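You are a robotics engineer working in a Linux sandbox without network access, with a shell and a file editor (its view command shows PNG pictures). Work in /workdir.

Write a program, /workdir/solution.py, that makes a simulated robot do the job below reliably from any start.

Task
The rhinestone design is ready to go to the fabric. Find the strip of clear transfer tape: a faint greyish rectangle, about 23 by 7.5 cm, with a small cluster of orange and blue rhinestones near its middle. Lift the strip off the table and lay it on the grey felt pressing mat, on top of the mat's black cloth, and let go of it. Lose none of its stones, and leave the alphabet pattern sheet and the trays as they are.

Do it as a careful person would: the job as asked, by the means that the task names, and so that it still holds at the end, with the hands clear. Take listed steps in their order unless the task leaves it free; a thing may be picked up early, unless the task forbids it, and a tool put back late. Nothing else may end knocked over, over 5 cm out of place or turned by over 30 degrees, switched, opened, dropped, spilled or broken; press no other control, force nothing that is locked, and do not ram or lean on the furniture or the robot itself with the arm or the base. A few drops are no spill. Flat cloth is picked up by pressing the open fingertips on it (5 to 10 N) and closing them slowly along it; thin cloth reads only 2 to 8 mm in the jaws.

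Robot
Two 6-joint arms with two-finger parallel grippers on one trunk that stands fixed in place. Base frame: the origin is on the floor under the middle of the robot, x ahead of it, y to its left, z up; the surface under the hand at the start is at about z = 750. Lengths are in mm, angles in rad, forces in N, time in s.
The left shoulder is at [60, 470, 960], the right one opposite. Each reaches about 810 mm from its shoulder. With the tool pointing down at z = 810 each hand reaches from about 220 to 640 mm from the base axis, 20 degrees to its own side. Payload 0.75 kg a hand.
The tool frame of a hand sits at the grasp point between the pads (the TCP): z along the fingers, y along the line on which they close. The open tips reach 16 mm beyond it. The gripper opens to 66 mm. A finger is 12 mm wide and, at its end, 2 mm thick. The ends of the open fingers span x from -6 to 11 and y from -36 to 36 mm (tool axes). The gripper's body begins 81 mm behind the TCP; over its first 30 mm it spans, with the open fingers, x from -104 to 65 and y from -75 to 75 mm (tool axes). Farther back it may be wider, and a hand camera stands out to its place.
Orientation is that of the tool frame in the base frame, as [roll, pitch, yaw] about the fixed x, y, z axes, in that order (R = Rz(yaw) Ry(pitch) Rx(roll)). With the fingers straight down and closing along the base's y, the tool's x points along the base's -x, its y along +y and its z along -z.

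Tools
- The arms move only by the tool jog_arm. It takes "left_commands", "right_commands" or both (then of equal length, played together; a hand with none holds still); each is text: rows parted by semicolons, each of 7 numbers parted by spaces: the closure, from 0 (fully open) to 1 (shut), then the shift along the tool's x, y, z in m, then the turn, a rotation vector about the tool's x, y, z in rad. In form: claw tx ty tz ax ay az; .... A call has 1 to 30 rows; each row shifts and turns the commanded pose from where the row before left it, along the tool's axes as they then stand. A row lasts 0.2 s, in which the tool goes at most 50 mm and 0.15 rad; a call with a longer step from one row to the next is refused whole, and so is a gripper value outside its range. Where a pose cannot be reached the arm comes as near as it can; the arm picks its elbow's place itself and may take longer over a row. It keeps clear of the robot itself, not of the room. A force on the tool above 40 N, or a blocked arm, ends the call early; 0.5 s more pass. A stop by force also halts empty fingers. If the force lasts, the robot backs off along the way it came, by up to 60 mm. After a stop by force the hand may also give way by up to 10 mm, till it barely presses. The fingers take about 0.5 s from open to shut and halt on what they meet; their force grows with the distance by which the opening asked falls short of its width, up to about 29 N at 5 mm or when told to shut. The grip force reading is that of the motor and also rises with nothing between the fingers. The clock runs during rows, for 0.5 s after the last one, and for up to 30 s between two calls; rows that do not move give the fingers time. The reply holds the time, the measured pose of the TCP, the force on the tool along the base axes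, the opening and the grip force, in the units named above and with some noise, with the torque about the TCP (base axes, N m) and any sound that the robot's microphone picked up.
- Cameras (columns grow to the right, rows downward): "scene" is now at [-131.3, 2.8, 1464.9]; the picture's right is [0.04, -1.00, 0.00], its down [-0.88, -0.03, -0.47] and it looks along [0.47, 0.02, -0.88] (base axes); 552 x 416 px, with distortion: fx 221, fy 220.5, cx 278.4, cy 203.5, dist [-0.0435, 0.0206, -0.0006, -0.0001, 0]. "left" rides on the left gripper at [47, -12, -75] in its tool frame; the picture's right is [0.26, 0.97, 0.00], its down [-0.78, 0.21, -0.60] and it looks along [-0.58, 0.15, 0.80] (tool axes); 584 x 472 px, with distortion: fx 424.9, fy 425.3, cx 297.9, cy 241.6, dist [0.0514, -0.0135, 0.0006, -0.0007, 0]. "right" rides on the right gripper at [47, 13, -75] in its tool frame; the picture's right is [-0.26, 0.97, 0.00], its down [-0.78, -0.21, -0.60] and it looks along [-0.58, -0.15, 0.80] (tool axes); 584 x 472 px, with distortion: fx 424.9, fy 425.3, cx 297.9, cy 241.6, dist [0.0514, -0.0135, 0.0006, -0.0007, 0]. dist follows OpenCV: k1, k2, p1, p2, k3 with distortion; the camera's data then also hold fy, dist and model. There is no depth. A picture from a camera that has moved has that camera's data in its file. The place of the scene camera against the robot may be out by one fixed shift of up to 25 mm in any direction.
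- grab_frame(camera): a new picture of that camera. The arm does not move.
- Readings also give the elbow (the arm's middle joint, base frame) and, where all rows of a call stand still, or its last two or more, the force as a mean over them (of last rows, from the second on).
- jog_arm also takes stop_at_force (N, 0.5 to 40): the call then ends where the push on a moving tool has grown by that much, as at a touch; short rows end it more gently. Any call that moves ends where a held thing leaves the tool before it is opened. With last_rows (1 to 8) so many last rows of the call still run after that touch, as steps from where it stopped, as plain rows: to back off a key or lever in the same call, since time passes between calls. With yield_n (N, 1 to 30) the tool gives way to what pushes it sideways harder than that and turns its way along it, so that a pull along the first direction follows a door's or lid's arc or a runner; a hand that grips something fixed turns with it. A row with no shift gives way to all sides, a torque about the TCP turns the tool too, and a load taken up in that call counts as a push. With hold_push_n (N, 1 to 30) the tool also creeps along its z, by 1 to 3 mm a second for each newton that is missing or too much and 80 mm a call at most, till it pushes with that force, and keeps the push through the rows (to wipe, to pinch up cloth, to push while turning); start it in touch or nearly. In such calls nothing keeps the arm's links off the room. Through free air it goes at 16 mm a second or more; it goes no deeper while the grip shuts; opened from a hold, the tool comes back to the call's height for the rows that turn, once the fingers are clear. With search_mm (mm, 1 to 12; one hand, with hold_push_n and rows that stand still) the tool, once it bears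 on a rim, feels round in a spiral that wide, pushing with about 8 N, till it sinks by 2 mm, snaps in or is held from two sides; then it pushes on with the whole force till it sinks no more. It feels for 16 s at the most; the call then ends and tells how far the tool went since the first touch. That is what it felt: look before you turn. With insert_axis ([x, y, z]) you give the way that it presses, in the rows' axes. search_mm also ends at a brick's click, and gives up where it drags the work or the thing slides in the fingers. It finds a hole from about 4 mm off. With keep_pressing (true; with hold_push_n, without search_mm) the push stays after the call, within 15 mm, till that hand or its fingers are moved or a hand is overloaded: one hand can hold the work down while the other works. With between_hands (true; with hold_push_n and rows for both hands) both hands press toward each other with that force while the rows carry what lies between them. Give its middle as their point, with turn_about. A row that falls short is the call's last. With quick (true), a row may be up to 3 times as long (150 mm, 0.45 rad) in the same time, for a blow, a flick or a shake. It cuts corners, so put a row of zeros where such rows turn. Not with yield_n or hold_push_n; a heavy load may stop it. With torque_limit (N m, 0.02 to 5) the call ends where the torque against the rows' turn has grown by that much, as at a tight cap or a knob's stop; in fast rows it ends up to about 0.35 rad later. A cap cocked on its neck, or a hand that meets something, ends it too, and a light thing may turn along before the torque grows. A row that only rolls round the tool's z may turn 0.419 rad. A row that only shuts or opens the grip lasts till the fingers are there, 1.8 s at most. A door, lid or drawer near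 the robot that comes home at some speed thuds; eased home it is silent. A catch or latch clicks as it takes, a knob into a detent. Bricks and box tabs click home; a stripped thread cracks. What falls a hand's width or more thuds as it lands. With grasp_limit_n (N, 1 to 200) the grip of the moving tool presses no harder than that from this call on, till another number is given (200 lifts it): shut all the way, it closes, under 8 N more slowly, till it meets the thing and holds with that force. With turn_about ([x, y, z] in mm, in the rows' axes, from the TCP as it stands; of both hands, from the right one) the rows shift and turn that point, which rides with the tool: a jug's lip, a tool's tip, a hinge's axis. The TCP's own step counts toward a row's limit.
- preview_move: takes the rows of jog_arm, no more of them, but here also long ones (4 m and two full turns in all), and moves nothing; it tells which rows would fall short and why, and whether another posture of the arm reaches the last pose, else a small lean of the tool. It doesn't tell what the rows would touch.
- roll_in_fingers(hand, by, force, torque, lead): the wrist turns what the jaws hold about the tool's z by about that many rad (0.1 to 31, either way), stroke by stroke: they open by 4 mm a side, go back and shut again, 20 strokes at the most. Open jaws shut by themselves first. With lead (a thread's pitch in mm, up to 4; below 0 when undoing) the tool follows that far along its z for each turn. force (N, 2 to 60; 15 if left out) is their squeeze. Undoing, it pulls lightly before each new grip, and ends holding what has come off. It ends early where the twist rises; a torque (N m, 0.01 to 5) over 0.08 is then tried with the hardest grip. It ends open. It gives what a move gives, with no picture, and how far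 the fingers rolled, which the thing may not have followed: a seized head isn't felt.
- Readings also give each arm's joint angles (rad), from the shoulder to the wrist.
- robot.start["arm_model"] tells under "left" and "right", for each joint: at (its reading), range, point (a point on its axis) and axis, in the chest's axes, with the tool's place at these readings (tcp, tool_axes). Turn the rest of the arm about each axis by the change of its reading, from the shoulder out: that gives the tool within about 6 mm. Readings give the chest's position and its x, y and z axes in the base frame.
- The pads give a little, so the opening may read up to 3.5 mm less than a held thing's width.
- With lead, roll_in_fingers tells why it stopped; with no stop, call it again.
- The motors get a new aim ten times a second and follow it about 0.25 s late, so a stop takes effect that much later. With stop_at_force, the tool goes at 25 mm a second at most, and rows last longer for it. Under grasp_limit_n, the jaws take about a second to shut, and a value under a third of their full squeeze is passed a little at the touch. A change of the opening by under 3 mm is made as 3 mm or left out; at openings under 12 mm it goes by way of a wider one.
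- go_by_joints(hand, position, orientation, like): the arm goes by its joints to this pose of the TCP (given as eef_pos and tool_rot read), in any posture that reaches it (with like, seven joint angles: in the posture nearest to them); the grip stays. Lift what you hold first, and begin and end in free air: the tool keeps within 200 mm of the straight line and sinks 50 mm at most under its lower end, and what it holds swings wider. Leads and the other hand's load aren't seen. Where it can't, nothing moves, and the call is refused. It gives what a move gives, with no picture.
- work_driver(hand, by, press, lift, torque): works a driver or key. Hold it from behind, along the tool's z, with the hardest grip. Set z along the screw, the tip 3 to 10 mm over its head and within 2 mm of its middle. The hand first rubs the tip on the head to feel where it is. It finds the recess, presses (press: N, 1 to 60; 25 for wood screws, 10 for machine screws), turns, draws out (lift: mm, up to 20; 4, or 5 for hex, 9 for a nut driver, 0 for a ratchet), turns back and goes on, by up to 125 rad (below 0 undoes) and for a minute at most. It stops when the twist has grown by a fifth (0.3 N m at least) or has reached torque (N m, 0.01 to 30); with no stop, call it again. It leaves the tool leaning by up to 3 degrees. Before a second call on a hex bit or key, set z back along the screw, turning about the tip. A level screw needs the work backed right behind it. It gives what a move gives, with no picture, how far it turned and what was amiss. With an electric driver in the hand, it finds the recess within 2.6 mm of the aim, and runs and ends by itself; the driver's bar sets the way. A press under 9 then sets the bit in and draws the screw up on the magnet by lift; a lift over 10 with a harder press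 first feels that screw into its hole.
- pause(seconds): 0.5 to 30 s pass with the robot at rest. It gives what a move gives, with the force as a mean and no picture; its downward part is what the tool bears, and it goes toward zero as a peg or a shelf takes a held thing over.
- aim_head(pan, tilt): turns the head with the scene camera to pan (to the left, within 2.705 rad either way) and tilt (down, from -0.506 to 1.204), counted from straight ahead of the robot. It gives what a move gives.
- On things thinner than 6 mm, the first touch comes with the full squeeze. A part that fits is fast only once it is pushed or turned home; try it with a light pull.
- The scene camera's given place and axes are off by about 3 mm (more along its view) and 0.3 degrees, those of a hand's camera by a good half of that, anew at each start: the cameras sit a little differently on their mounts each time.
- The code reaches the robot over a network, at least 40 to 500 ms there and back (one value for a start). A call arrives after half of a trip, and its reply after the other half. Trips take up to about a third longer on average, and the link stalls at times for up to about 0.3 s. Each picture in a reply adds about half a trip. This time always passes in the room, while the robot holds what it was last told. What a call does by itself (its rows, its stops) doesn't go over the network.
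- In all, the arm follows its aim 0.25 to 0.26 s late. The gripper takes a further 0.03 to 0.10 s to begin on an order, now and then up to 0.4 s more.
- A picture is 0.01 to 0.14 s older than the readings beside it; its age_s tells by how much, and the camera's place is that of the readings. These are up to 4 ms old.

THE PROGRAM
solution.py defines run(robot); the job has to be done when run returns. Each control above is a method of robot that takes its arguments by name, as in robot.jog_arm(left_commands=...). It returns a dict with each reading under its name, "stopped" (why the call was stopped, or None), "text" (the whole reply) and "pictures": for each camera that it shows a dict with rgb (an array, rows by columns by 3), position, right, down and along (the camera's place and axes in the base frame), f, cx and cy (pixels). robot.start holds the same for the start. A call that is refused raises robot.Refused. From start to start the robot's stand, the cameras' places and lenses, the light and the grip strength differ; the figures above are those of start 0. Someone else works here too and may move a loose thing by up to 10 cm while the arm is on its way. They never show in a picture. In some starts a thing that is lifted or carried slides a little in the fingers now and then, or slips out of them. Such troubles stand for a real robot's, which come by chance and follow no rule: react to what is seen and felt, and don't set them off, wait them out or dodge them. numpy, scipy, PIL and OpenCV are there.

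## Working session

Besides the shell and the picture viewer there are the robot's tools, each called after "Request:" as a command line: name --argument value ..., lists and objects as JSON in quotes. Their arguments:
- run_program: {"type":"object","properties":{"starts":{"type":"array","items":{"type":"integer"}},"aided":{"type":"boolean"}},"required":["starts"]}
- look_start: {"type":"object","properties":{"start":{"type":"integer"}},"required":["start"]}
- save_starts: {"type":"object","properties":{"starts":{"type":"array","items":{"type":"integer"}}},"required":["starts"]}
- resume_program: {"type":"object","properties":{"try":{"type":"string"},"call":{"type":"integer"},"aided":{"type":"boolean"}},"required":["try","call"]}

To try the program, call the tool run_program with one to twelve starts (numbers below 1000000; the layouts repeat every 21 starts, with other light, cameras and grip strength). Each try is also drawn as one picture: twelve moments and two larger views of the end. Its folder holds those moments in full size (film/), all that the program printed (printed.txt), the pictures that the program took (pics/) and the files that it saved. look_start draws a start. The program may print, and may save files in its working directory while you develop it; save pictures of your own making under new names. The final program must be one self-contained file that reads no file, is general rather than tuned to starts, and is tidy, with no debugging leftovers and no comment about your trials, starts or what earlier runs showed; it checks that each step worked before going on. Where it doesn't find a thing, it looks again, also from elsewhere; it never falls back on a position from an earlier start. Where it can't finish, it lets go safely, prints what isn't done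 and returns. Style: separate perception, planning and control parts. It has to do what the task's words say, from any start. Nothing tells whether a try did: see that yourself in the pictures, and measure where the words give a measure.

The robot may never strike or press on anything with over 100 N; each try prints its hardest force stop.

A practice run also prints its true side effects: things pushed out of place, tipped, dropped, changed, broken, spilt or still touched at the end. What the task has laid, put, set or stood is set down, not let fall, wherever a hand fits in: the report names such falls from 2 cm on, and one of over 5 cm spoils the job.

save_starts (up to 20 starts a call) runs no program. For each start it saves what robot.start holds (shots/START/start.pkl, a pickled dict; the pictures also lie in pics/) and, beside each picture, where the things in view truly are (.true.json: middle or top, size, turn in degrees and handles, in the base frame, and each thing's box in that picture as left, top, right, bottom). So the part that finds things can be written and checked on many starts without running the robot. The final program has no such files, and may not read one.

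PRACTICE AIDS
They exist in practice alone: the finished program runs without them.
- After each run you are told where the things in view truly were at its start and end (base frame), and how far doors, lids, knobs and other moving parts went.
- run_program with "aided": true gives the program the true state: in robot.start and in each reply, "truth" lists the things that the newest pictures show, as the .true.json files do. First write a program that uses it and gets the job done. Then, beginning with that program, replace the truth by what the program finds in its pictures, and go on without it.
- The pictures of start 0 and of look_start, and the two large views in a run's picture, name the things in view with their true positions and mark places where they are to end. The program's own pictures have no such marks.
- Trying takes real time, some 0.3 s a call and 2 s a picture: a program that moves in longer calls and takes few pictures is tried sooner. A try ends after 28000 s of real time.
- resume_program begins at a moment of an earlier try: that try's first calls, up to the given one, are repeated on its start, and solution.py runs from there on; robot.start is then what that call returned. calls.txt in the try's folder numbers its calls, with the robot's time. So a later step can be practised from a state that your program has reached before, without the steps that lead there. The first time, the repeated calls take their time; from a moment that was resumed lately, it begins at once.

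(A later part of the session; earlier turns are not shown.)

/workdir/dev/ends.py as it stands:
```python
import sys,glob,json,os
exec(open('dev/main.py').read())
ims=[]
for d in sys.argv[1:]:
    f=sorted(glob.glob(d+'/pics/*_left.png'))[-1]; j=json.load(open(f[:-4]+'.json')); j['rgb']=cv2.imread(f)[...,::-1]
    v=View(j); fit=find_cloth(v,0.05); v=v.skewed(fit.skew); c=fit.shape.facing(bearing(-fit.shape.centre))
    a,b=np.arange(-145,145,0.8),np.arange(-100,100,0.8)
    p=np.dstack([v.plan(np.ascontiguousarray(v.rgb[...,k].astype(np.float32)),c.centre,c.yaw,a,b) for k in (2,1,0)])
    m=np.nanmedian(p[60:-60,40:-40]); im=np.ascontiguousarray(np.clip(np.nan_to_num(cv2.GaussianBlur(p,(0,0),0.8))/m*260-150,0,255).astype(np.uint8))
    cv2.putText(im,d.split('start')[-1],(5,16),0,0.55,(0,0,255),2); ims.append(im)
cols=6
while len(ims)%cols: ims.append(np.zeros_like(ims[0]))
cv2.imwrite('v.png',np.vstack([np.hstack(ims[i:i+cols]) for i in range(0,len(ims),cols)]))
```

```bash
cd /workdir && python - <<'E'
import numpy as np
C={0:[[420,379],[260,187],[390,78],[551,270]],1:[[385,343],[224,152],[355,43],[515,234]],2:[[350,379],[189,187],[319,78],[480,270]]}
R={500:(2,[[288,122],[426,299],[383,329],[236,167]]),501:(1,[[312,84],[457,256],[419,287],[262,131]]),502:(2,[[292,119],[420,304],[383,333],[238,161]]),
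503:(2,[[288,120],[427,295],[392,326],[236,165]]),504:(0,[[375,114],[496,303],[453,329],[320,154]]),505:(1,[[321,80],[457,260],[415,293],[268,123]]),
506:(2,[[267,138],[427,296],[392,329],[222,189]]),507:(0,[[348,124],[492,297],[452,328],[298,169]]),508:(1,[[333,71],[458,258],[415,289],[278,111]]),
509:(2,[[294,124],[423,303],[391,332],[241,166]]),510:(0,[[343,125],[484,301],[439,332],[292,170]]),511:(1,[[305,89],[450,258],[418,288],[256,136]])}
for n,(l,p) in R.items():
    c=np.array(C[l],float); m=c.mean(0); u=c[0]-c[1]; L=np.linalg.norm(u); u/=L; v=c[2]-c[1]; W=np.linalg.norm(v); v/=W
    q=(np.array(p)-m)@np.c_[u,v]
    ax=(q[1]+q[2]-q[0]-q[3])
    print(n,'margin inside cloth %.0f mm'%min((L/2-abs(q[:,0])).min(),(W/2-abs(q[:,1])).min()),'skew %.0f deg'%np.degrees(np.arctan2(ax[1],ax[0])))
E
python dev/ends.py runs/027_start* && cat runs/027_start503/printed.txt | tail -5; tail -12 runs/027_start503/calls.txt | cut -c1-150
```

```text
500 margin inside cloth 12 mm skew 0 deg
501 margin inside cloth 4 mm skew 3 deg
502 margin inside cloth 12 mm skew -3 deg
503 margin inside cloth 12 mm skew 1 deg
504 margin inside cloth 10 mm skew -5 deg
505 margin inside cloth 6 mm skew -1 deg
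506 margin inside cloth 11 mm skew 8 deg
507 margin inside cloth 8 mm skew 2 deg
508 margin inside cloth 3 mm skew -4 deg
509 margin inside cloth 10 mm skew -1 deg
510 margin inside cloth 6 mm skew 0 deg
511 margin inside cloth 4 mm skew 4 deg
The strip lies on the black cloth.
25 45.8 s jog_arm
26 47.6 s jog_arm
27 49.7 s jog_arm
28 51.7 s jog_arm
29 53.2 s jog_arm
30 54.3 s jog_arm
31 56.6 s jog_arm
32 58.6 s jog_arm
33 59.0 s grab_frame
34 61.5 s jog_arm
35 62.1 s grab_frame
36 63.1 s grab_frame
```

View /workdir/v.png

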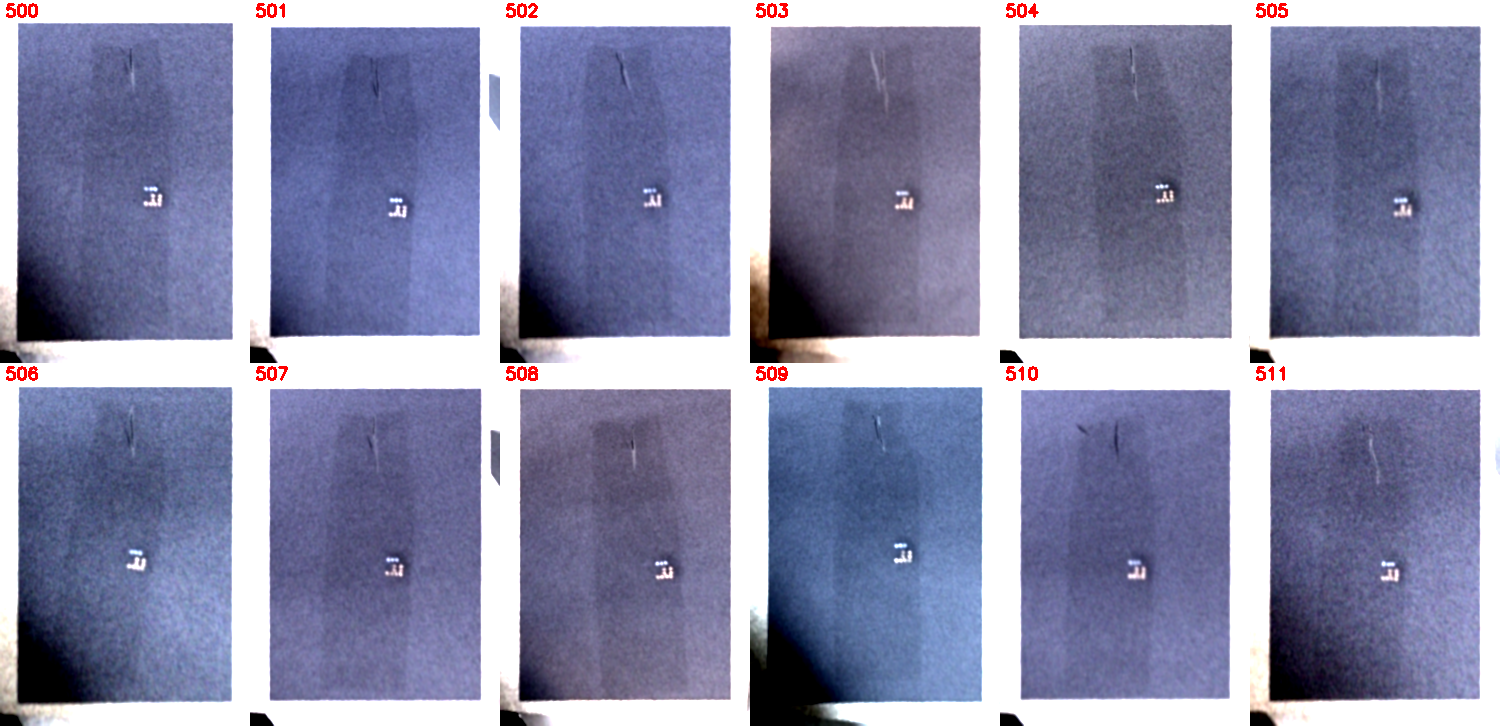

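View /workdir/runs/027_start510/film.png

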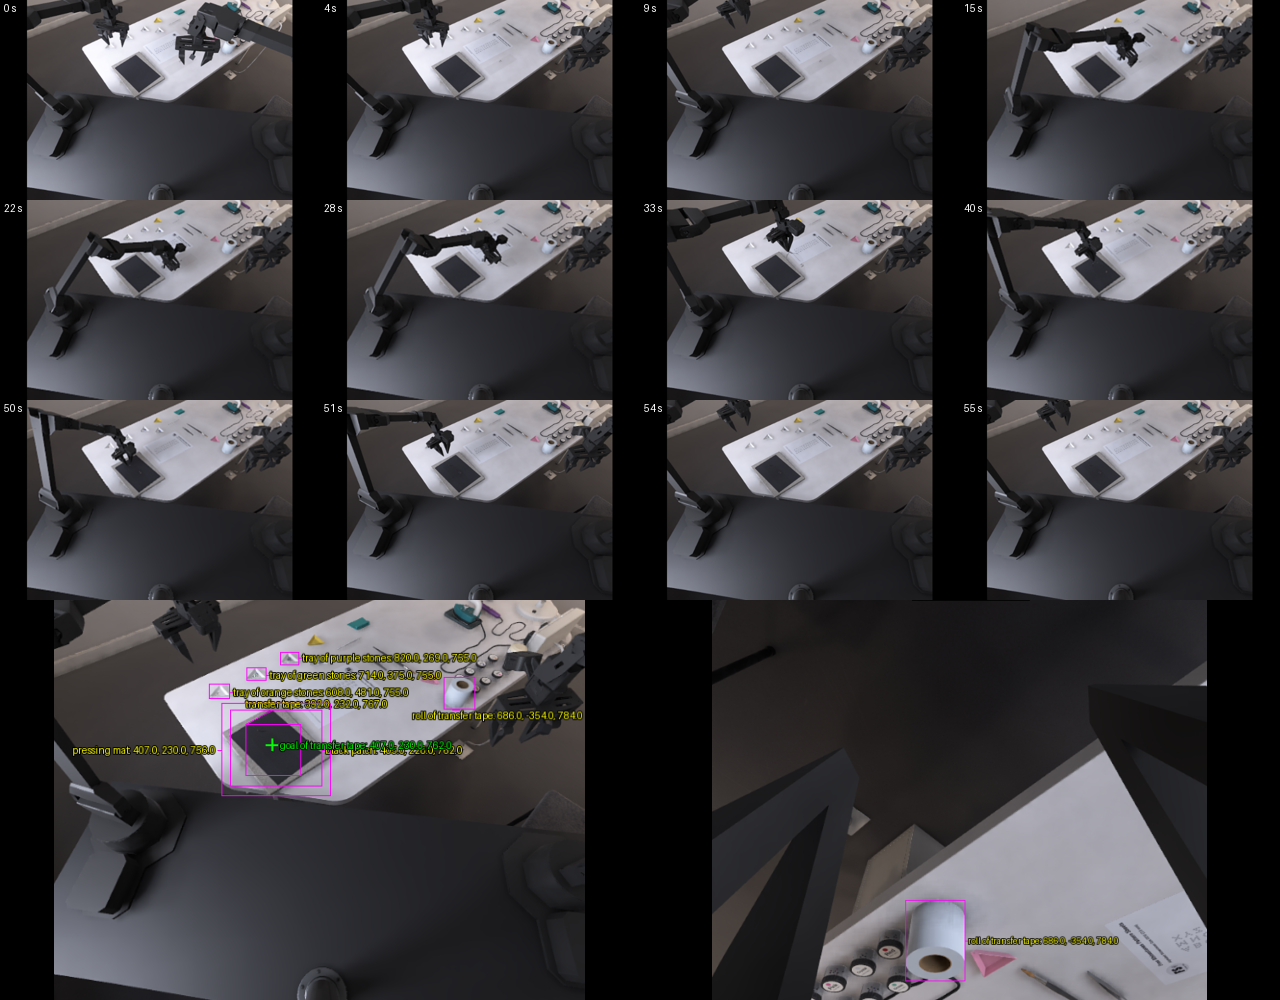

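Request:
run_program --starts '[84008,126009,210010,315011,420012,525013,630014,735015,840016,945018,57313,999983]'

```text
start 84008: the program ran to its end; ended at 69 s after 34 calls; force stops 0; side effects: none; picture: runs/028_start84008/film.png
truly, at the start (base frame, mm): transfer tape middle [445.0, -38.0, 750.0], its own corners [[547.0, -96.0, 750.0], [392.0, 68.0, 750.0], [342.0, 21.0, 750.0], [497.0, -143.0, 750.0]], 100% lying open; pressing mat top [336.0, 230.0, 762.0], turned -135.0 degrees; black patch middle [334.0, 228.0, 762.0], its own corners [[350.0, 379.0, 762.0], [189.0, 187.0, 762.0], [319.0, 78.0, 762.0], [480.0, 270.0, 762.0]], 100% lying open; pressing mat middle [336.0, 230.0, 756.0], turned -135.0 degrees; tray of orange stones middle [537.0, 481.0, 755.0], turned 135.0 degrees; tray of green stones middle [643.0, 375.0, 755.0], turned 135.0 degrees; pattern sheet middle [601.0, 64.0, 750.0], its own corners [[779.0, 25.0, 750.0], [578.0, 244.0, 750.0], [423.0, 102.0, 750.0], [624.0, -117.0, 750.0]], 100% lying open; tray of purple stones middle [749.0, 269.0, 755.0], turned 135.0 degrees; tray of blue stones middle [749.0, 156.0, 755.0], turned 135.0 degrees; roll of transfer tape middle [615.0, -354.0, 784.0], turned 135.0 degrees
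truly, at the end (base frame, mm): transfer tape middle [330.0, 234.0, 767.0], its own corners [[282.0, 128.0, 763.0], [420.0, 304.0, 764.0], [387.0, 333.0, 766.0], [231.0, 173.0, 763.0]], 96% lying open; pressing mat top [336.0, 230.0, 762.0], turned -135.0 degrees; tray of orange stones middle [537.0, 481.0, 755.0], turned 135.0 degrees; black patch middle [334.0, 228.0, 762.0], its own corners [[350.0, 379.0, 762.0], [189.0, 187.0, 762.0], [319.0, 78.0, 762.0], [480.0, 269.0, 762.0]], 100% lying open; pressing mat middle [336.0, 230.0, 756.0], turned -135.0 degrees; tray of green stones middle [643.0, 375.0, 755.0], turned 135.0 degrees; roll of transfer tape middle [615.0, -354.0, 784.0], turned 135.0 degrees; pot lid middle [658.0, -420.0, 772.0], turned 135.0 degrees; red stone pot middle [658.0, -420.0, 761.0], turned 135.0 degrees; tray of purple stones middle [749.0, 269.0, 755.0], turned 135.0 degrees
truly, parts that move: tweezer leg turns from 0 (shut) to 4 (open) degrees: -0 at the start, -0 to -0 on the way, -0 at the end
The strip lies on the black cloth.

start 126009: the program ran to its end; ended at 56 s after 34 calls; force stops 0; side effects: none; picture: runs/028_start126009/film.png
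truly, at the start (base frame, mm): transfer tape middle [515.0, -38.0, 750.0], its own corners [[617.0, -96.0, 750.0], [463.0, 68.0, 750.0], [413.0, 21.0, 750.0], [568.0, -143.0, 750.0]], 100% lying open; pressing mat top [407.0, 230.0, 762.0], turned -135.0 degrees; black patch middle [405.0, 228.0, 762.0], its own corners [[420.0, 379.0, 762.0], [260.0, 187.0, 762.0], [390.0, 78.0, 762.0], [551.0, 270.0, 762.0]], 100% lying open; pressing mat middle [407.0, 230.0, 756.0], turned -135.0 degrees; pattern sheet middle [672.0, 64.0, 750.0], its own corners [[849.0, 25.0, 750.0], [649.0, 244.0, 750.0], [494.0, 102.0, 750.0], [694.0, -117.0, 750.0]], 100% lying open; tray of orange stones middle [608.0, 481.0, 755.0], turned 135.0 degrees
truly, at the end (base frame, mm): transfer tape middle [406.0, 222.0, 766.0], its own corners [[368.0, 112.0, 763.0], [490.0, 300.0, 765.0], [454.0, 326.0, 766.0], [313.0, 152.0, 763.0]], 96% lying open; pressing mat top [407.0, 230.0, 762.0], turned -135.0 degrees; tray of orange stones middle [608.0, 481.0, 755.0], turned 135.0 degrees; black patch middle [405.0, 228.0, 762.0], its own corners [[420.0, 379.0, 762.0], [260.0, 187.0, 762.0], [390.0, 78.0, 762.0], [551.0, 270.0, 762.0]], 100% lying open; pressing mat middle [407.0, 230.0, 756.0], turned -135.0 degrees; tray of green stones middle [714.0, 375.0, 755.0], turned 135.0 degrees; roll of transfer tape middle [686.0, -354.0, 784.0], turned 135.0 degrees; tray of purple stones middle [820.0, 269.0, 755.0], turned 135.0 degrees
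truly, parts that move: tweezer leg turns from 0 (shut) to 4 (open) degrees: -0 at the start, -0 to -0 on the way, -0 at the end
The strip lies on the black cloth.

start 210010: the program ran to its end; ended at 61 s after 34 calls; force stops 0; side effects: none; picture: runs/028_start210010/film.png
truly, at the start (base frame, mm): transfer tape middle [480.0, -73.0, 750.0], its own corners [[582.0, -132.0, 750.0], [427.0, 33.0, 750.0], [378.0, -14.0, 750.0], [532.0, -179.0, 750.0]], 100% lying open; pressing mat top [371.0, 194.0, 762.0], turned -135.0 degrees; black patch middle [370.0, 193.0, 762.0], its own corners [[385.0, 343.0, 762.0], [224.0, 152.0, 762.0], [355.0, 43.0, 762.0], [515.0, 234.0, 762.0]], 100% lying open; pressing mat middle [371.0, 194.0, 756.0], turned -135.0 degrees; tray of orange stones middle [572.0, 446.0, 755.0], turned 135.0 degrees; tray of green stones middle [678.0, 340.0, 755.0], turned 135.0 degrees; pattern sheet middle [636.0, 28.0, 750.0], its own corners [[814.0, -11.0, 750.0], [614.0, 209.0, 750.0], [459.0, 67.0, 750.0], [659.0, -152.0, 750.0]], 100% lying open
truly, at the end (base frame, mm): transfer tape middle [378.0, 192.0, 766.0], its own corners [[341.0, 81.0, 763.0], [459.0, 271.0, 764.0], [418.0, 296.0, 766.0], [286.0, 120.0, 763.0]], 96% lying open; pressing mat top [371.0, 194.0, 762.0], turned -135.0 degrees; tray of orange stones middle [572.0, 446.0, 755.0], turned 135.0 degrees; black patch middle [370.0, 193.0, 762.0], its own corners [[385.0, 343.0, 762.0], [224.0, 152.0, 762.0], [355.0, 43.0, 762.0], [515.0, 234.0, 762.0]], 100% lying open; pressing mat middle [371.0, 194.0, 756.0], turned -135.0 degrees; tray of green stones middle [678.0, 340.0, 755.0], turned 135.0 degrees; roll of transfer tape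 middle [651.0, -389.0, 784.0], turned 135.0 degrees; tray of purple stones middle [784.0, 234.0, 755.0], turned 135.0 degrees
truly, parts that move: tweezer leg turns from 0 (shut) to 4 (open) degrees: -0 at the start, -0 to -0 on the way, -0 at the end
The strip lies on the black cloth.

start 315011: the program ran to its end; ended at 68 s after 35 calls; force stops 0; side effects: none; picture: runs/028_start315011/film.png
truly, at the start (base frame, mm): transfer tape middle [445.0, -38.0, 750.0], its own corners [[547.0, -96.0, 750.0], [392.0, 68.0, 750.0], [342.0, 21.0, 750.0], [497.0, -143.0, 750.0]], 100% lying open; pressing mat top [336.0, 230.0, 762.0], turned -135.0 degrees; black patch middle [334.0, 228.0, 762.0], its own corners [[350.0, 379.0, 762.0], [189.0, 187.0, 762.0], [319.0, 78.0, 762.0], [480.0, 270.0, 762.0]], 100% lying open; pressing mat middle [336.0, 230.0, 756.0], turned -135.0 degrees; tray of orange stones middle [537.0, 481.0, 755.0], turned 135.0 degrees; tray of green stones middle [643.0, 375.0, 755.0], turned 135.0 degrees; pattern sheet middle [601.0, 64.0, 750.0], its own corners [[779.0, 25.0, 750.0], [578.0, 244.0, 750.0], [423.0, 102.0, 750.0], [624.0, -117.0, 750.0]], 100% lying open; tray of purple stones middle [749.0, 269.0, 755.0], turned 135.0 degrees; tray of blue stones middle [749.0, 156.0, 755.0], turned 135.0 degrees
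truly, at the end (base frame, mm): transfer tape middle [324.0, 236.0, 766.0], its own corners [[266.0, 135.0, 763.0], [421.0, 295.0, 763.0], [387.0, 327.0, 764.0], [219.0, 185.0, 763.0]], 96% lying open; pressing mat top [336.0, 230.0, 762.0], turned -135.0 degrees; tray of orange stones middle [537.0, 481.0, 755.0], turned 135.0 degrees; black patch middle [334.0, 228.0, 762.0], its own corners [[350.0, 379.0, 762.0], [189.0, 187.0, 762.0], [319.0, 78.0, 762.0], [480.0, 270.0, 762.0]], 100% lying open; pressing mat middle [336.0, 230.0, 756.0], turned -135.0 degrees; tray of green stones middle [643.0, 375.0, 755.0], turned 135.0 degrees; roll of transfer tape middle [615.0, -354.0, 784.0], turned 135.0 degrees; pot lid middle [658.0, -420.0, 772.0], turned 135.0 degrees; red stone pot middle [658.0, -420.0, 761.0], turned 135.0 degrees; tray of purple stones middle [749.0, 269.0, 755.0], turned 135.0 degrees
truly, parts that move: tweezer leg turns from 0 (shut) to 4 (open) degrees: -0 at the start, -0 to -0 on the way, -0 at the end
The strip lies on the black cloth.

start 420012: the program ran to its end; ended at 57 s after 34 calls; force stops 0; side effects: none; picture: runs/028_start420012/film.png
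truly, at the start (base frame, mm): transfer tape middle [515.0, -38.0, 750.0], its own corners [[617.0, -96.0, 750.0], [463.0, 68.0, 750.0], [413.0, 21.0, 750.0], [568.0, -143.0, 750.0]], 100% lying open; pressing mat top [407.0, 230.0, 762.0], turned -135.0 degrees; black patch middle [405.0, 228.0, 762.0], its own corners [[420.0, 379.0, 762.0], [260.0, 187.0, 762.0], [390.0, 78.0, 762.0], [551.0, 270.0, 762.0]], 100% lying open; pressing mat middle [407.0, 230.0, 756.0], turned -135.0 degrees; tray of orange stones middle [608.0, 481.0, 755.0], turned 135.0 degrees; pattern sheet middle [672.0, 64.0, 750.0], its own corners [[849.0, 25.0, 750.0], [649.0, 244.0, 750.0], [494.0, 102.0, 750.0], [694.0, -117.0, 750.0]], 100% lying open; tray of green stones middle [714.0, 375.0, 755.0], turned 135.0 degrees
truly, at the end (base frame, mm): transfer tape middle [405.0, 230.0, 766.0], its own corners [[362.0, 122.0, 763.0], [490.0, 297.0, 763.0], [456.0, 329.0, 764.0], [309.0, 165.0, 763.0]], 94% lying open; pressing mat top [407.0, 230.0, 762.0], turned -135.0 degrees; tray of orange stones middle [608.0, 481.0, 755.0], turned 135.0 degrees; black patch middle [405.0, 228.0, 762.0], its own corners [[420.0, 379.0, 762.0], [260.0, 187.0, 762.0], [390.0, 78.0, 762.0], [551.0, 270.0, 762.0]], 100% lying open; pressing mat middle [407.0, 230.0, 756.0], turned -135.0 degrees; tray of green stones middle [714.0, 375.0, 755.0], turned 135.0 degrees; tray of purple stones middle [820.0, 269.0, 755.0], turned 135.0 degrees; roll of transfer tape middle [686.0, -354.0, 784.0], turned 135.0 degrees
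truly, parts that move: tweezer leg turns from 0 (shut) to 4 (open) degrees: -0 at the start, -0 to -0 on the way, -0 at the end
The strip lies on the black cloth.

start 525013: the program ran to its end; ended at 53 s after 34 calls; force stops 0; side effects: none; picture: runs/028_start525013/film.png
truly, at the start (base frame, mm): transfer tape middle [480.0, -73.0, 750.0], its own corners [[582.0, -132.0, 750.0], [427.0, 33.0, 750.0], [378.0, -14.0, 750.0], [532.0, -179.0, 750.0]], 100% lying open; pressing mat top [371.0, 194.0, 762.0], turned -135.0 degrees; black patch middle [370.0, 193.0, 762.0], its own corners [[385.0, 343.0, 762.0], [224.0, 152.0, 762.0], [355.0, 43.0, 762.0], [515.0, 234.0, 762.0]], 100% lying open; pressing mat middle [371.0, 194.0, 756.0], turned -135.0 degrees; tray of orange stones middle [572.0, 446.0, 755.0], turned 135.0 degrees; tray of green stones middle [678.0, 340.0, 755.0], turned 135.0 degrees; pattern sheet middle [636.0, 28.0, 750.0], its own corners [[814.0, -11.0, 750.0], [614.0, 209.0, 750.0], [459.0, 67.0, 750.0], [659.0, -152.0, 750.0]], 100% lying open; tray of purple stones middle [784.0, 234.0, 755.0], turned 135.0 degrees; tray of blue stones middle [784.0, 121.0, 755.0], turned 135.0 degrees
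truly, at the end (base frame, mm): transfer tape middle [370.0, 188.0, 765.0], its own corners [[333.0, 77.0, 763.0], [456.0, 258.0, 763.0], [414.0, 295.0, 768.0], [277.0, 116.0, 763.0]], 98% lying open; pressing mat top [371.0, 194.0, 762.0], turned -135.0 degrees; tray of orange stones middle [572.0, 446.0, 755.0], turned 135.0 degrees; black patch middle [370.0, 193.0, 762.0], its own corners [[385.0, 343.0, 762.0], [225.0, 152.0, 762.0], [355.0, 43.0, 762.0], [515.0, 234.0, 762.0]], 100% lying open; pressing mat middle [371.0, 194.0, 756.0], turned -135.0 degrees; tray of green stones middle [678.0, 340.0, 755.0], turned 135.0 degrees; roll of transfer tape middle [651.0, -389.0, 784.0], turned 135.0 degrees; tray of purple stones middle [784.0, 234.0, 755.0], turned 135.0 degrees
truly, parts that move: tweezer leg turns from 0 (shut) to 4 (open) degrees: -0 at the start, -0 to -0 on the way, -0 at the end
The strip lies on the black cloth.

start 630014: the program ran to its end; ended at 59 s after 33 calls; force stops 0; side effects: none; picture: runs/028_start630014/film.png
truly, at the start (base frame, mm): transfer tape middle [445.0, -38.0, 750.0], its own corners [[547.0, -96.0, 750.0], [392.0, 68.0, 750.0], [342.0, 21.0, 750.0], [497.0, -143.0, 750.0]], 100% lying open; pressing mat top [336.0, 230.0, 762.0], turned -135.0 degrees; black patch middle [334.0, 228.0, 762.0], its own corners [[350.0, 379.0, 762.0], [189.0, 187.0, 762.0], [319.0, 78.0, 762.0], [480.0, 270.0, 762.0]], 100% lying open; pressing mat middle [336.0, 230.0, 756.0], turned -135.0 degrees; tray of orange stones middle [537.0, 481.0, 755.0], turned 135.0 degrees; tray of green stones middle [643.0, 375.0, 755.0], turned 135.0 degrees; pattern sheet middle [601.0, 64.0, 750.0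], its own corners [[779.0, 25.0, 750.0], [578.0, 244.0, 750.0], [423.0, 102.0, 750.0], [624.0, -117.0, 750.0]], 100% lying open; tray of purple stones middle [749.0, 269.0, 755.0], turned 135.0 degrees; tray of blue stones middle [749.0, 156.0, 755.0], turned 135.0 degrees
truly, at the end (base frame, mm): transfer tape middle [334.0, 224.0, 766.0], its own corners [[296.0, 113.0, 763.0], [418.0, 293.0, 763.0], [381.0, 328.0, 766.0], [241.0, 153.0, 763.0]], 96% lying open; pressing mat top [336.0, 230.0, 762.0], turned -135.0 degrees; tray of orange stones middle [537.0, 481.0, 755.0], turned 135.0 degrees; black patch middle [335.0, 228.0, 762.0], its own corners [[350.0, 379.0, 762.0], [189.0, 187.0, 762.0], [319.0, 78.0, 762.0], [480.0, 270.0, 762.0]], 100% lying open; pressing mat middle [336.0, 230.0, 756.0], turned -135.0 degrees; tray of green stones middle [643.0, 375.0, 755.0], turned 135.0 degrees; roll of transfer tape middle [615.0, -354.0, 784.0], turned 135.0 degrees; pot lid middle [658.0, -420.0, 772.0], turned 135.0 degrees; red stone pot middle [658.0, -420.0, 761.0], turned 135.0 degrees; tray of purple stones middle [749.0, 269.0, 755.0], turned 135.0 degrees
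truly, parts that move: tweezer leg turns from 0 (shut) to 4 (open) degrees: -0 at the start, -0 to -0 on the way, -0 at the end
The strip lies on the black cloth.

start 735015: the program ran to its end; ended at 60 s after 33 calls; force stops 0; side effects: none; picture: runs/028_start735015/film.png
truly, at the start (base frame, mm): transfer tape middle [515.0, -38.0, 750.0], its own corners [[617.0, -96.0, 750.0], [463.0, 68.0, 750.0], [413.0, 21.0, 750.0], [568.0, -143.0, 750.0]], 100% lying open; pressing mat top [407.0, 230.0, 762.0], turned -135.0 degrees; black patch middle [405.0, 228.0, 762.0], its own corners [[420.0, 379.0, 762.0], [260.0, 187.0, 762.0], [390.0, 78.0, 762.0], [551.0, 270.0, 762.0]], 100% lying open; pressing mat middle [407.0, 230.0, 756.0], turned -135.0 degrees; tray of orange stones middle [608.0, 481.0, 755.0], turned 135.0 degrees; tray of green stones middle [714.0, 375.0, 755.0], turned 135.0 degrees; pattern sheet middle [672.0, 64.0, 750.0], its own corners [[849.0, 25.0, 750.0], [649.0, 244.0, 750.0], [494.0, 102.0, 750.0], [694.0, -117.0, 750.0]], 100% lying open; tray of purple stones middle [820.0, 269.0, 755.0], turned 135.0 degrees
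truly, at the end (base frame, mm): transfer tape middle [408.0, 228.0, 766.0], its own corners [[366.0, 119.0, 763.0], [496.0, 297.0, 763.0], [455.0, 329.0, 765.0], [312.0, 161.0, 763.0]], 97% lying open; pressing mat top [407.0, 230.0, 762.0], turned -135.0 degrees; tray of orange stones middle [608.0, 481.0, 755.0], turned 135.0 degrees; black patch middle [405.0, 228.0, 762.0], its own corners [[420.0, 379.0, 762.0], [260.0, 187.0, 762.0], [390.0, 78.0, 762.0], [551.0, 270.0, 762.0]], 100% lying open; pressing mat middle [407.0, 230.0, 756.0], turned -135.0 degrees; tray of green stones middle [714.0, 375.0, 755.0], turned 135.0 degrees; roll of transfer tape middle [686.0, -354.0, 784.0], turned 135.0 degrees; tray of purple stones middle [820.0, 269.0, 755.0], turned 135.0 degrees
truly, parts that move: tweezer leg turns from 0 (shut) to 4 (open) degrees: -0 at the start, -0 to -0 on the way, -0 at the end
The strip lies on the black cloth.

start 840016: the program ran to its end; ended at 58 s after 34 calls; force stops 0; side effects: none; picture: runs/028_start840016/film.png
truly, at the start (base frame, mm): transfer tape middle [480.0, -73.0, 750.0], its own corners [[582.0, -132.0, 750.0], [427.0, 33.0, 750.0], [378.0, -14.0, 750.0], [532.0, -179.0, 750.0]], 100% lying open; pressing mat top [371.0, 194.0, 762.0], turned -135.0 degrees; black patch middle [370.0, 193.0, 762.0], its own corners [[385.0, 343.0, 762.0], [224.0, 152.0, 762.0], [355.0, 43.0, 762.0], [515.0, 234.0, 762.0]], 100% lying open; pressing mat middle [371.0, 194.0, 756.0], turned -135.0 degrees; tray of orange stones middle [572.0, 446.0, 755.0], turned 135.0 degrees; tray of green stones middle [678.0, 340.0, 755.0], turned 135.0 degrees; pattern sheet middle [636.0, 28.0, 750.0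], its own corners [[814.0, -11.0, 750.0], [614.0, 209.0, 750.0], [459.0, 67.0, 750.0], [659.0, -152.0, 750.0]], 100% lying open; roll of transfer tape middle [651.0, -389.0, 784.0], turned 135.0 degrees; tray of purple stones middle [784.0, 234.0, 755.0], turned 135.0 degrees; tray of blue stones middle [784.0, 121.0, 755.0], turned 135.0 degrees; pink sorting tray middle [738.0, -317.0, 755.0], turned -130.0 degrees
truly, at the end (base frame, mm): transfer tape middle [365.0, 202.0, 767.0], its own corners [[305.0, 101.0, 763.0], [460.0, 263.0, 763.0], [433.0, 293.0, 765.0], [259.0, 151.0, 763.0]], 95% lying open; pressing mat top [371.0, 194.0, 762.0], turned -135.0 degrees; tray of orange stones middle [572.0, 446.0, 755.0], turned 135.0 degrees; black patch middle [370.0, 193.0, 762.0], its own corners [[385.0, 343.0, 762.0], [224.0, 152.0, 762.0], [355.0, 43.0, 762.0], [515.0, 234.0, 762.0]], 100% lying open; pressing mat middle [371.0, 194.0, 756.0], turned -135.0 degrees; tray of green stones middle [678.0, 340.0, 755.0], turned 135.0 degrees; roll of transfer tape middle [651.0, -389.0, 784.0], turned 135.0 degrees; tray of purple stones middle [784.0, 234.0, 755.0], turned 135.0 degrees
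truly, parts that move: tweezer leg turns from 0 (shut) to 4 (open) degrees: -0 at the start, -0 to -0 on the way, -0 at the end
The strip lies on the black cloth.

start 945018: the program ran to its end; ended at 64 s after 35 calls; force stops 0; side effects: none; picture: runs/028_start945018/film.png
truly, at the start (base frame, mm): transfer tape middle [480.0, -73.0, 750.0], its own corners [[582.0, -132.0, 750.0], [427.0, 33.0, 750.0], [378.0, -14.0, 750.0], [532.0, -179.0, 750.0]], 100% lying open; pressing mat top [371.0, 194.0, 762.0], turned -135.0 degrees; black patch middle [370.0, 193.0, 762.0], its own corners [[385.0, 343.0, 762.0], [224.0, 152.0, 762.0], [355.0, 43.0, 762.0], [515.0, 234.0, 762.0]], 100% lying open; pressing mat middle [371.0, 194.0, 756.0], turned -135.0 degrees; tray of orange stones middle [572.0, 446.0, 755.0], turned 135.0 degrees; pattern sheet middle [636.0, 28.0, 750.0], its own corners [[814.0, -11.0, 750.0], [614.0, 209.0, 750.0], [459.0, 67.0, 750.0], [659.0, -152.0, 750.0]], 100% lying open; tray of green stones middle [678.0, 340.0, 755.0], turned 135.0 degrees
truly, at the end (base frame, mm): transfer tape middle [356.0, 200.0, 766.0], its own corners [[296.0, 99.0, 763.0], [452.0, 260.0, 763.0], [423.0, 291.0, 765.0], [250.0, 150.0, 763.0]], 96% lying open; pressing mat top [371.0, 194.0, 762.0], turned -135.0 degrees; tray of orange stones middle [572.0, 446.0, 755.0], turned 135.0 degrees; black patch middle [370.0, 193.0, 762.0], its own corners [[385.0, 344.0, 762.0], [225.0, 152.0, 762.0], [355.0, 43.0, 762.0], [516.0, 234.0, 762.0]], 100% lying open; pressing mat middle [371.0, 194.0, 756.0], turned -135.0 degrees; tray of green stones middle [678.0, 340.0, 755.0], turned 135.0 degrees; roll of transfer tape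 middle [651.0, -389.0, 784.0], turned 135.0 degrees; tray of purple stones middle [784.0, 234.0, 755.0], turned 135.0 degrees
truly, parts that move: tweezer leg turns from 0 (shut) to 4 (open) degrees: -0 at the start, -0 to -0 on the way, -0 at the end
The strip lies on the black cloth.

start 57313: the program ran to its end; ended at 63 s after 33 calls; force stops 0; side effects: none; picture: runs/028_start57313/film.png
truly, at the start (base frame, mm): transfer tape middle [480.0, -73.0, 750.0], its own corners [[582.0, -132.0, 750.0], [427.0, 33.0, 750.0], [378.0, -14.0, 750.0], [532.0, -179.0, 750.0]], 100% lying open; pressing mat top [371.0, 194.0, 762.0], turned -135.0 degrees; black patch middle [370.0, 193.0, 762.0], its own corners [[385.0, 343.0, 762.0], [224.0, 152.0, 762.0], [355.0, 43.0, 762.0], [515.0, 234.0, 762.0]], 100% lying open; pressing mat middle [371.0, 194.0, 756.0], turned -135.0 degrees; tray of orange stones middle [572.0, 446.0, 755.0], turned 135.0 degrees; tray of green stones middle [678.0, 340.0, 755.0], turned 135.0 degrees; pattern sheet middle [636.0, 28.0, 750.0], its own corners [[814.0, -11.0, 750.0], [614.0, 209.0, 750.0], [459.0, 67.0, 750.0], [659.0, -152.0, 750.0]], 100% lying open
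truly, at the end (base frame, mm): transfer tape middle [360.0, 196.0, 766.0], its own corners [[309.0, 91.0, 763.0], [451.0, 263.0, 763.0], [419.0, 294.0, 769.0], [259.0, 137.0, 763.0]], 96% lying open; pressing mat top [371.0, 194.0, 762.0], turned -135.0 degrees; tray of orange stones middle [572.0, 446.0, 755.0], turned 135.0 degrees; black patch middle [370.0, 193.0, 762.0], its own corners [[385.0, 343.0, 762.0], [224.0, 152.0, 762.0], [355.0, 43.0, 762.0], [515.0, 234.0, 762.0]], 100% lying open; pressing mat middle [371.0, 194.0, 756.0], turned -135.0 degrees; tray of green stones middle [678.0, 340.0, 755.0], turned 135.0 degrees; roll of transfer tape middle [651.0, -389.0, 784.0], turned 135.0 degrees; tray of purple stones middle [784.0, 234.0, 755.0], turned 135.0 degrees
truly, parts that move: tweezer leg turns from 0 (shut) to 4 (open) degrees: -0 at the start, -0 to -0 on the way, -0 at the end
The strip lies on the black cloth.

start 999983: the program ran to its end; ended at 62 s after 36 calls; force stops 0; side effects: none; picture: runs/028_start999983/film.png
truly, at the start (base frame, mm): transfer tape middle [445.0, -38.0, 750.0], its own corners [[547.0, -96.0, 750.0], [392.0, 68.0, 750.0], [342.0, 21.0, 750.0], [497.0, -143.0, 750.0]], 100% lying open; pressing mat top [336.0, 230.0, 762.0], turned -135.0 degrees; tray of orange stones middle [537.0, 481.0, 755.0], turned 135.0 degrees; black patch middle [334.0, 228.0, 762.0], its own corners [[350.0, 379.0, 762.0], [189.0, 187.0, 762.0], [319.0, 78.0, 762.0], [480.0, 270.0, 762.0]], 100% lying open; pressing mat middle [336.0, 230.0, 756.0], turned -135.0 degrees; pattern sheet middle [601.0, 64.0, 750.0], its own corners [[779.0, 25.0, 750.0], [578.0, 244.0, 750.0], [423.0, 102.0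, 750.0], [624.0, -117.0, 750.0]], 100% lying open; tray of green stones middle [643.0, 375.0, 755.0], turned 135.0 degrees; tray of purple stones middle [749.0, 269.0, 755.0], turned 135.0 degrees; roll of transfer tape middle [615.0, -354.0, 784.0], turned 135.0 degrees
truly, at the end (base frame, mm): transfer tape middle [328.0, 234.0, 766.0], its own corners [[280.0, 127.0, 763.0], [420.0, 303.0, 763.0], [374.0, 335.0, 771.0], [229.0, 172.0, 763.0]], 97% lying open; pressing mat top [336.0, 230.0, 762.0], turned -135.0 degrees; tray of orange stones middle [537.0, 481.0, 755.0], turned 135.0 degrees; black patch middle [334.0, 228.0, 762.0], its own corners [[350.0, 379.0, 762.0], [189.0, 187.0, 762.0], [319.0, 78.0, 762.0], [480.0, 270.0, 762.0]], 100% lying open; pressing mat middle [336.0, 230.0, 756.0], turned -135.0 degrees; tray of green stones middle [643.0, 375.0, 755.0], turned 135.0 degrees; roll of transfer tape middle [615.0, -354.0, 784.0], turned 135.0 degrees; pot lid middle [658.0, -420.0, 772.0], turned 135.0 degrees; red stone pot middle [658.0, -420.0, 761.0], turned 135.0 degrees; tray of purple stones middle [749.0, 269.0, 755.0], turned 135.0 degrees
truly, parts that move: tweezer leg turns from 0 (shut) to 4 (open) degrees: -0 at the start, -0 to -0 on the way, -0 at the end
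The strip lies on the black cloth.
```

```bash
cd /workdir && python - <<'E'
import numpy as np
C={0:[[420,379],[260,187],[390,78],[551,270]],1:[[385,343],[224,152],[355,43],[515,234]],2:[[350,379],[189,187],[319,78],[480,270]]}
R={84008:(2,[[282,128],[420,304],[387,333],[231,173]]),126009:(0,[[368,112],[490,300],[454,326],[313,152]]),210010:(1,[[341,81],[459,271],[418,296],[286,120]]),
315011:(2,[[266,135],[421,295],[387,327],[219,185]]),420012:(0,[[362,122],[490,297],[456,329],[309,165]]),525013:(1,[[333,77],[456,258],[414,295],[277,116]]),
630014:(2,[[296,113],[418,293],[381,328],[241,153]]),735015:(0,[[366,119],[496,297],[455,329],[312,161]]),840016:(1,[[305,101],[460,263],[433,293],[259,151]]),
945018:(1,[[296,99],[452,260],[423,291],[250,150]]),57313:(1,[[309,91],[451,263],[419,294],[259,137]]),999983:(2,[[280,127],[420,303],[374,335],[229,172]])}
for n,(l,p) in R.items():
    c=np.array(C[l],float); m=c.mean(0); u=c[0]-c[1]; L=np.linalg.norm(u); u/=L; v=c[2]-c[1]; W=np.linalg.norm(v); v/=W
    q=(np.array(p)-m)@np.c_[u,v]
    ax=(q[1]+q[2]-q[0]-q[3])
    print(n,'margin inside cloth %.0f mm'%min((L/2-abs(q[:,0])).min(),(W/2-abs(q[:,1])).min()),'skew %.0f deg'%np.degrees(np.arctan2(ax[1],ax[0])))
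E
python dev/ends.py runs/028_start*; cmp solution.py dev/main.py && echo "solution.py is the clean version"
```

```text
84008 margin inside cloth 11 mm skew 1 deg
126009 margin inside cloth 7 mm skew -4 deg
210010 margin inside cloth 8 mm skew -5 deg
315011 margin inside cloth 10 mm skew 7 deg
420012 margin inside cloth 15 mm skew -1 deg
525013 margin inside cloth 6 mm skew -4 deg
630014 margin inside cloth 7 mm skew -4 deg
735015 margin inside cloth 13 mm skew -2 deg
840016 margin inside cloth 8 mm skew 7 deg
945018 margin inside cloth 5 mm skew 8 deg
57313 margin inside cloth 8 mm skew 3 deg
999983 margin inside cloth 12 mm skew 0 deg
solution.py is the clean version
```

View /workdir/v.png

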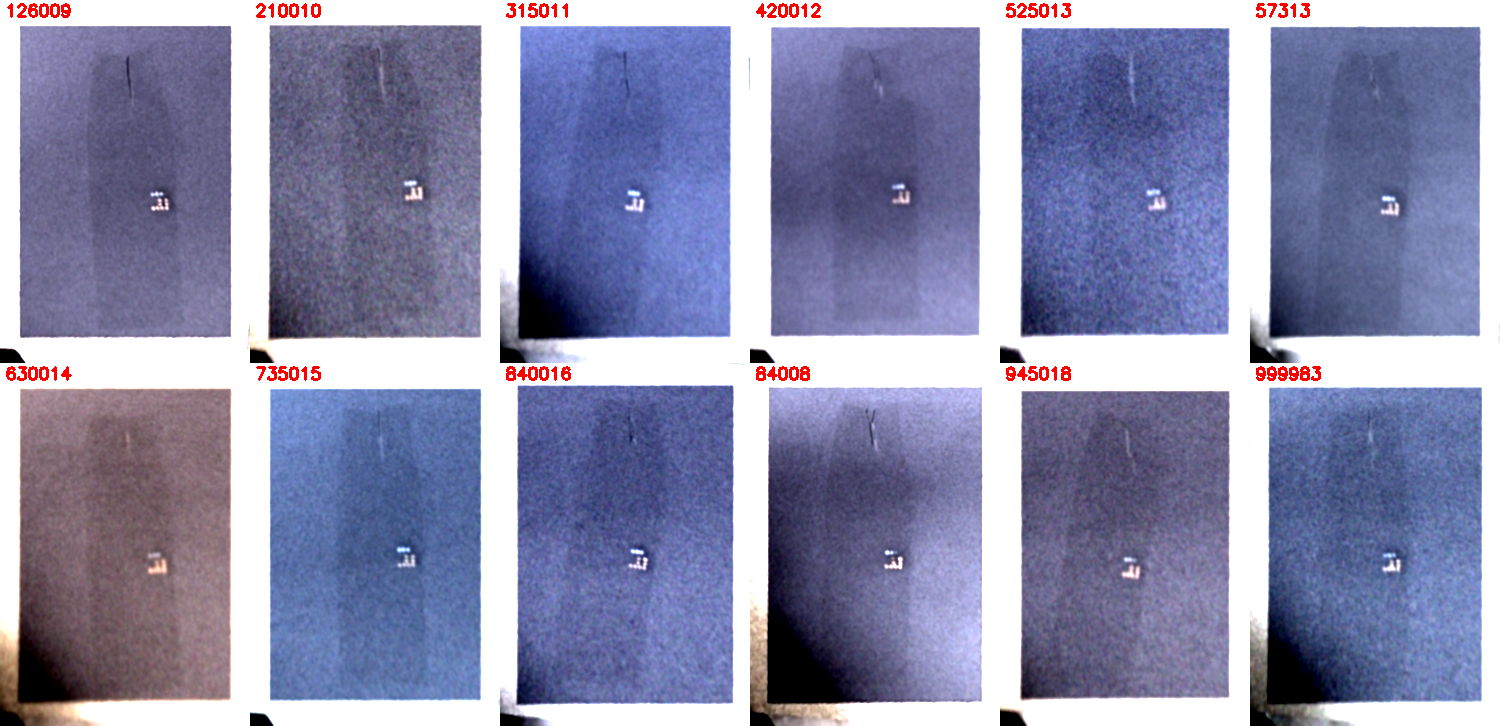

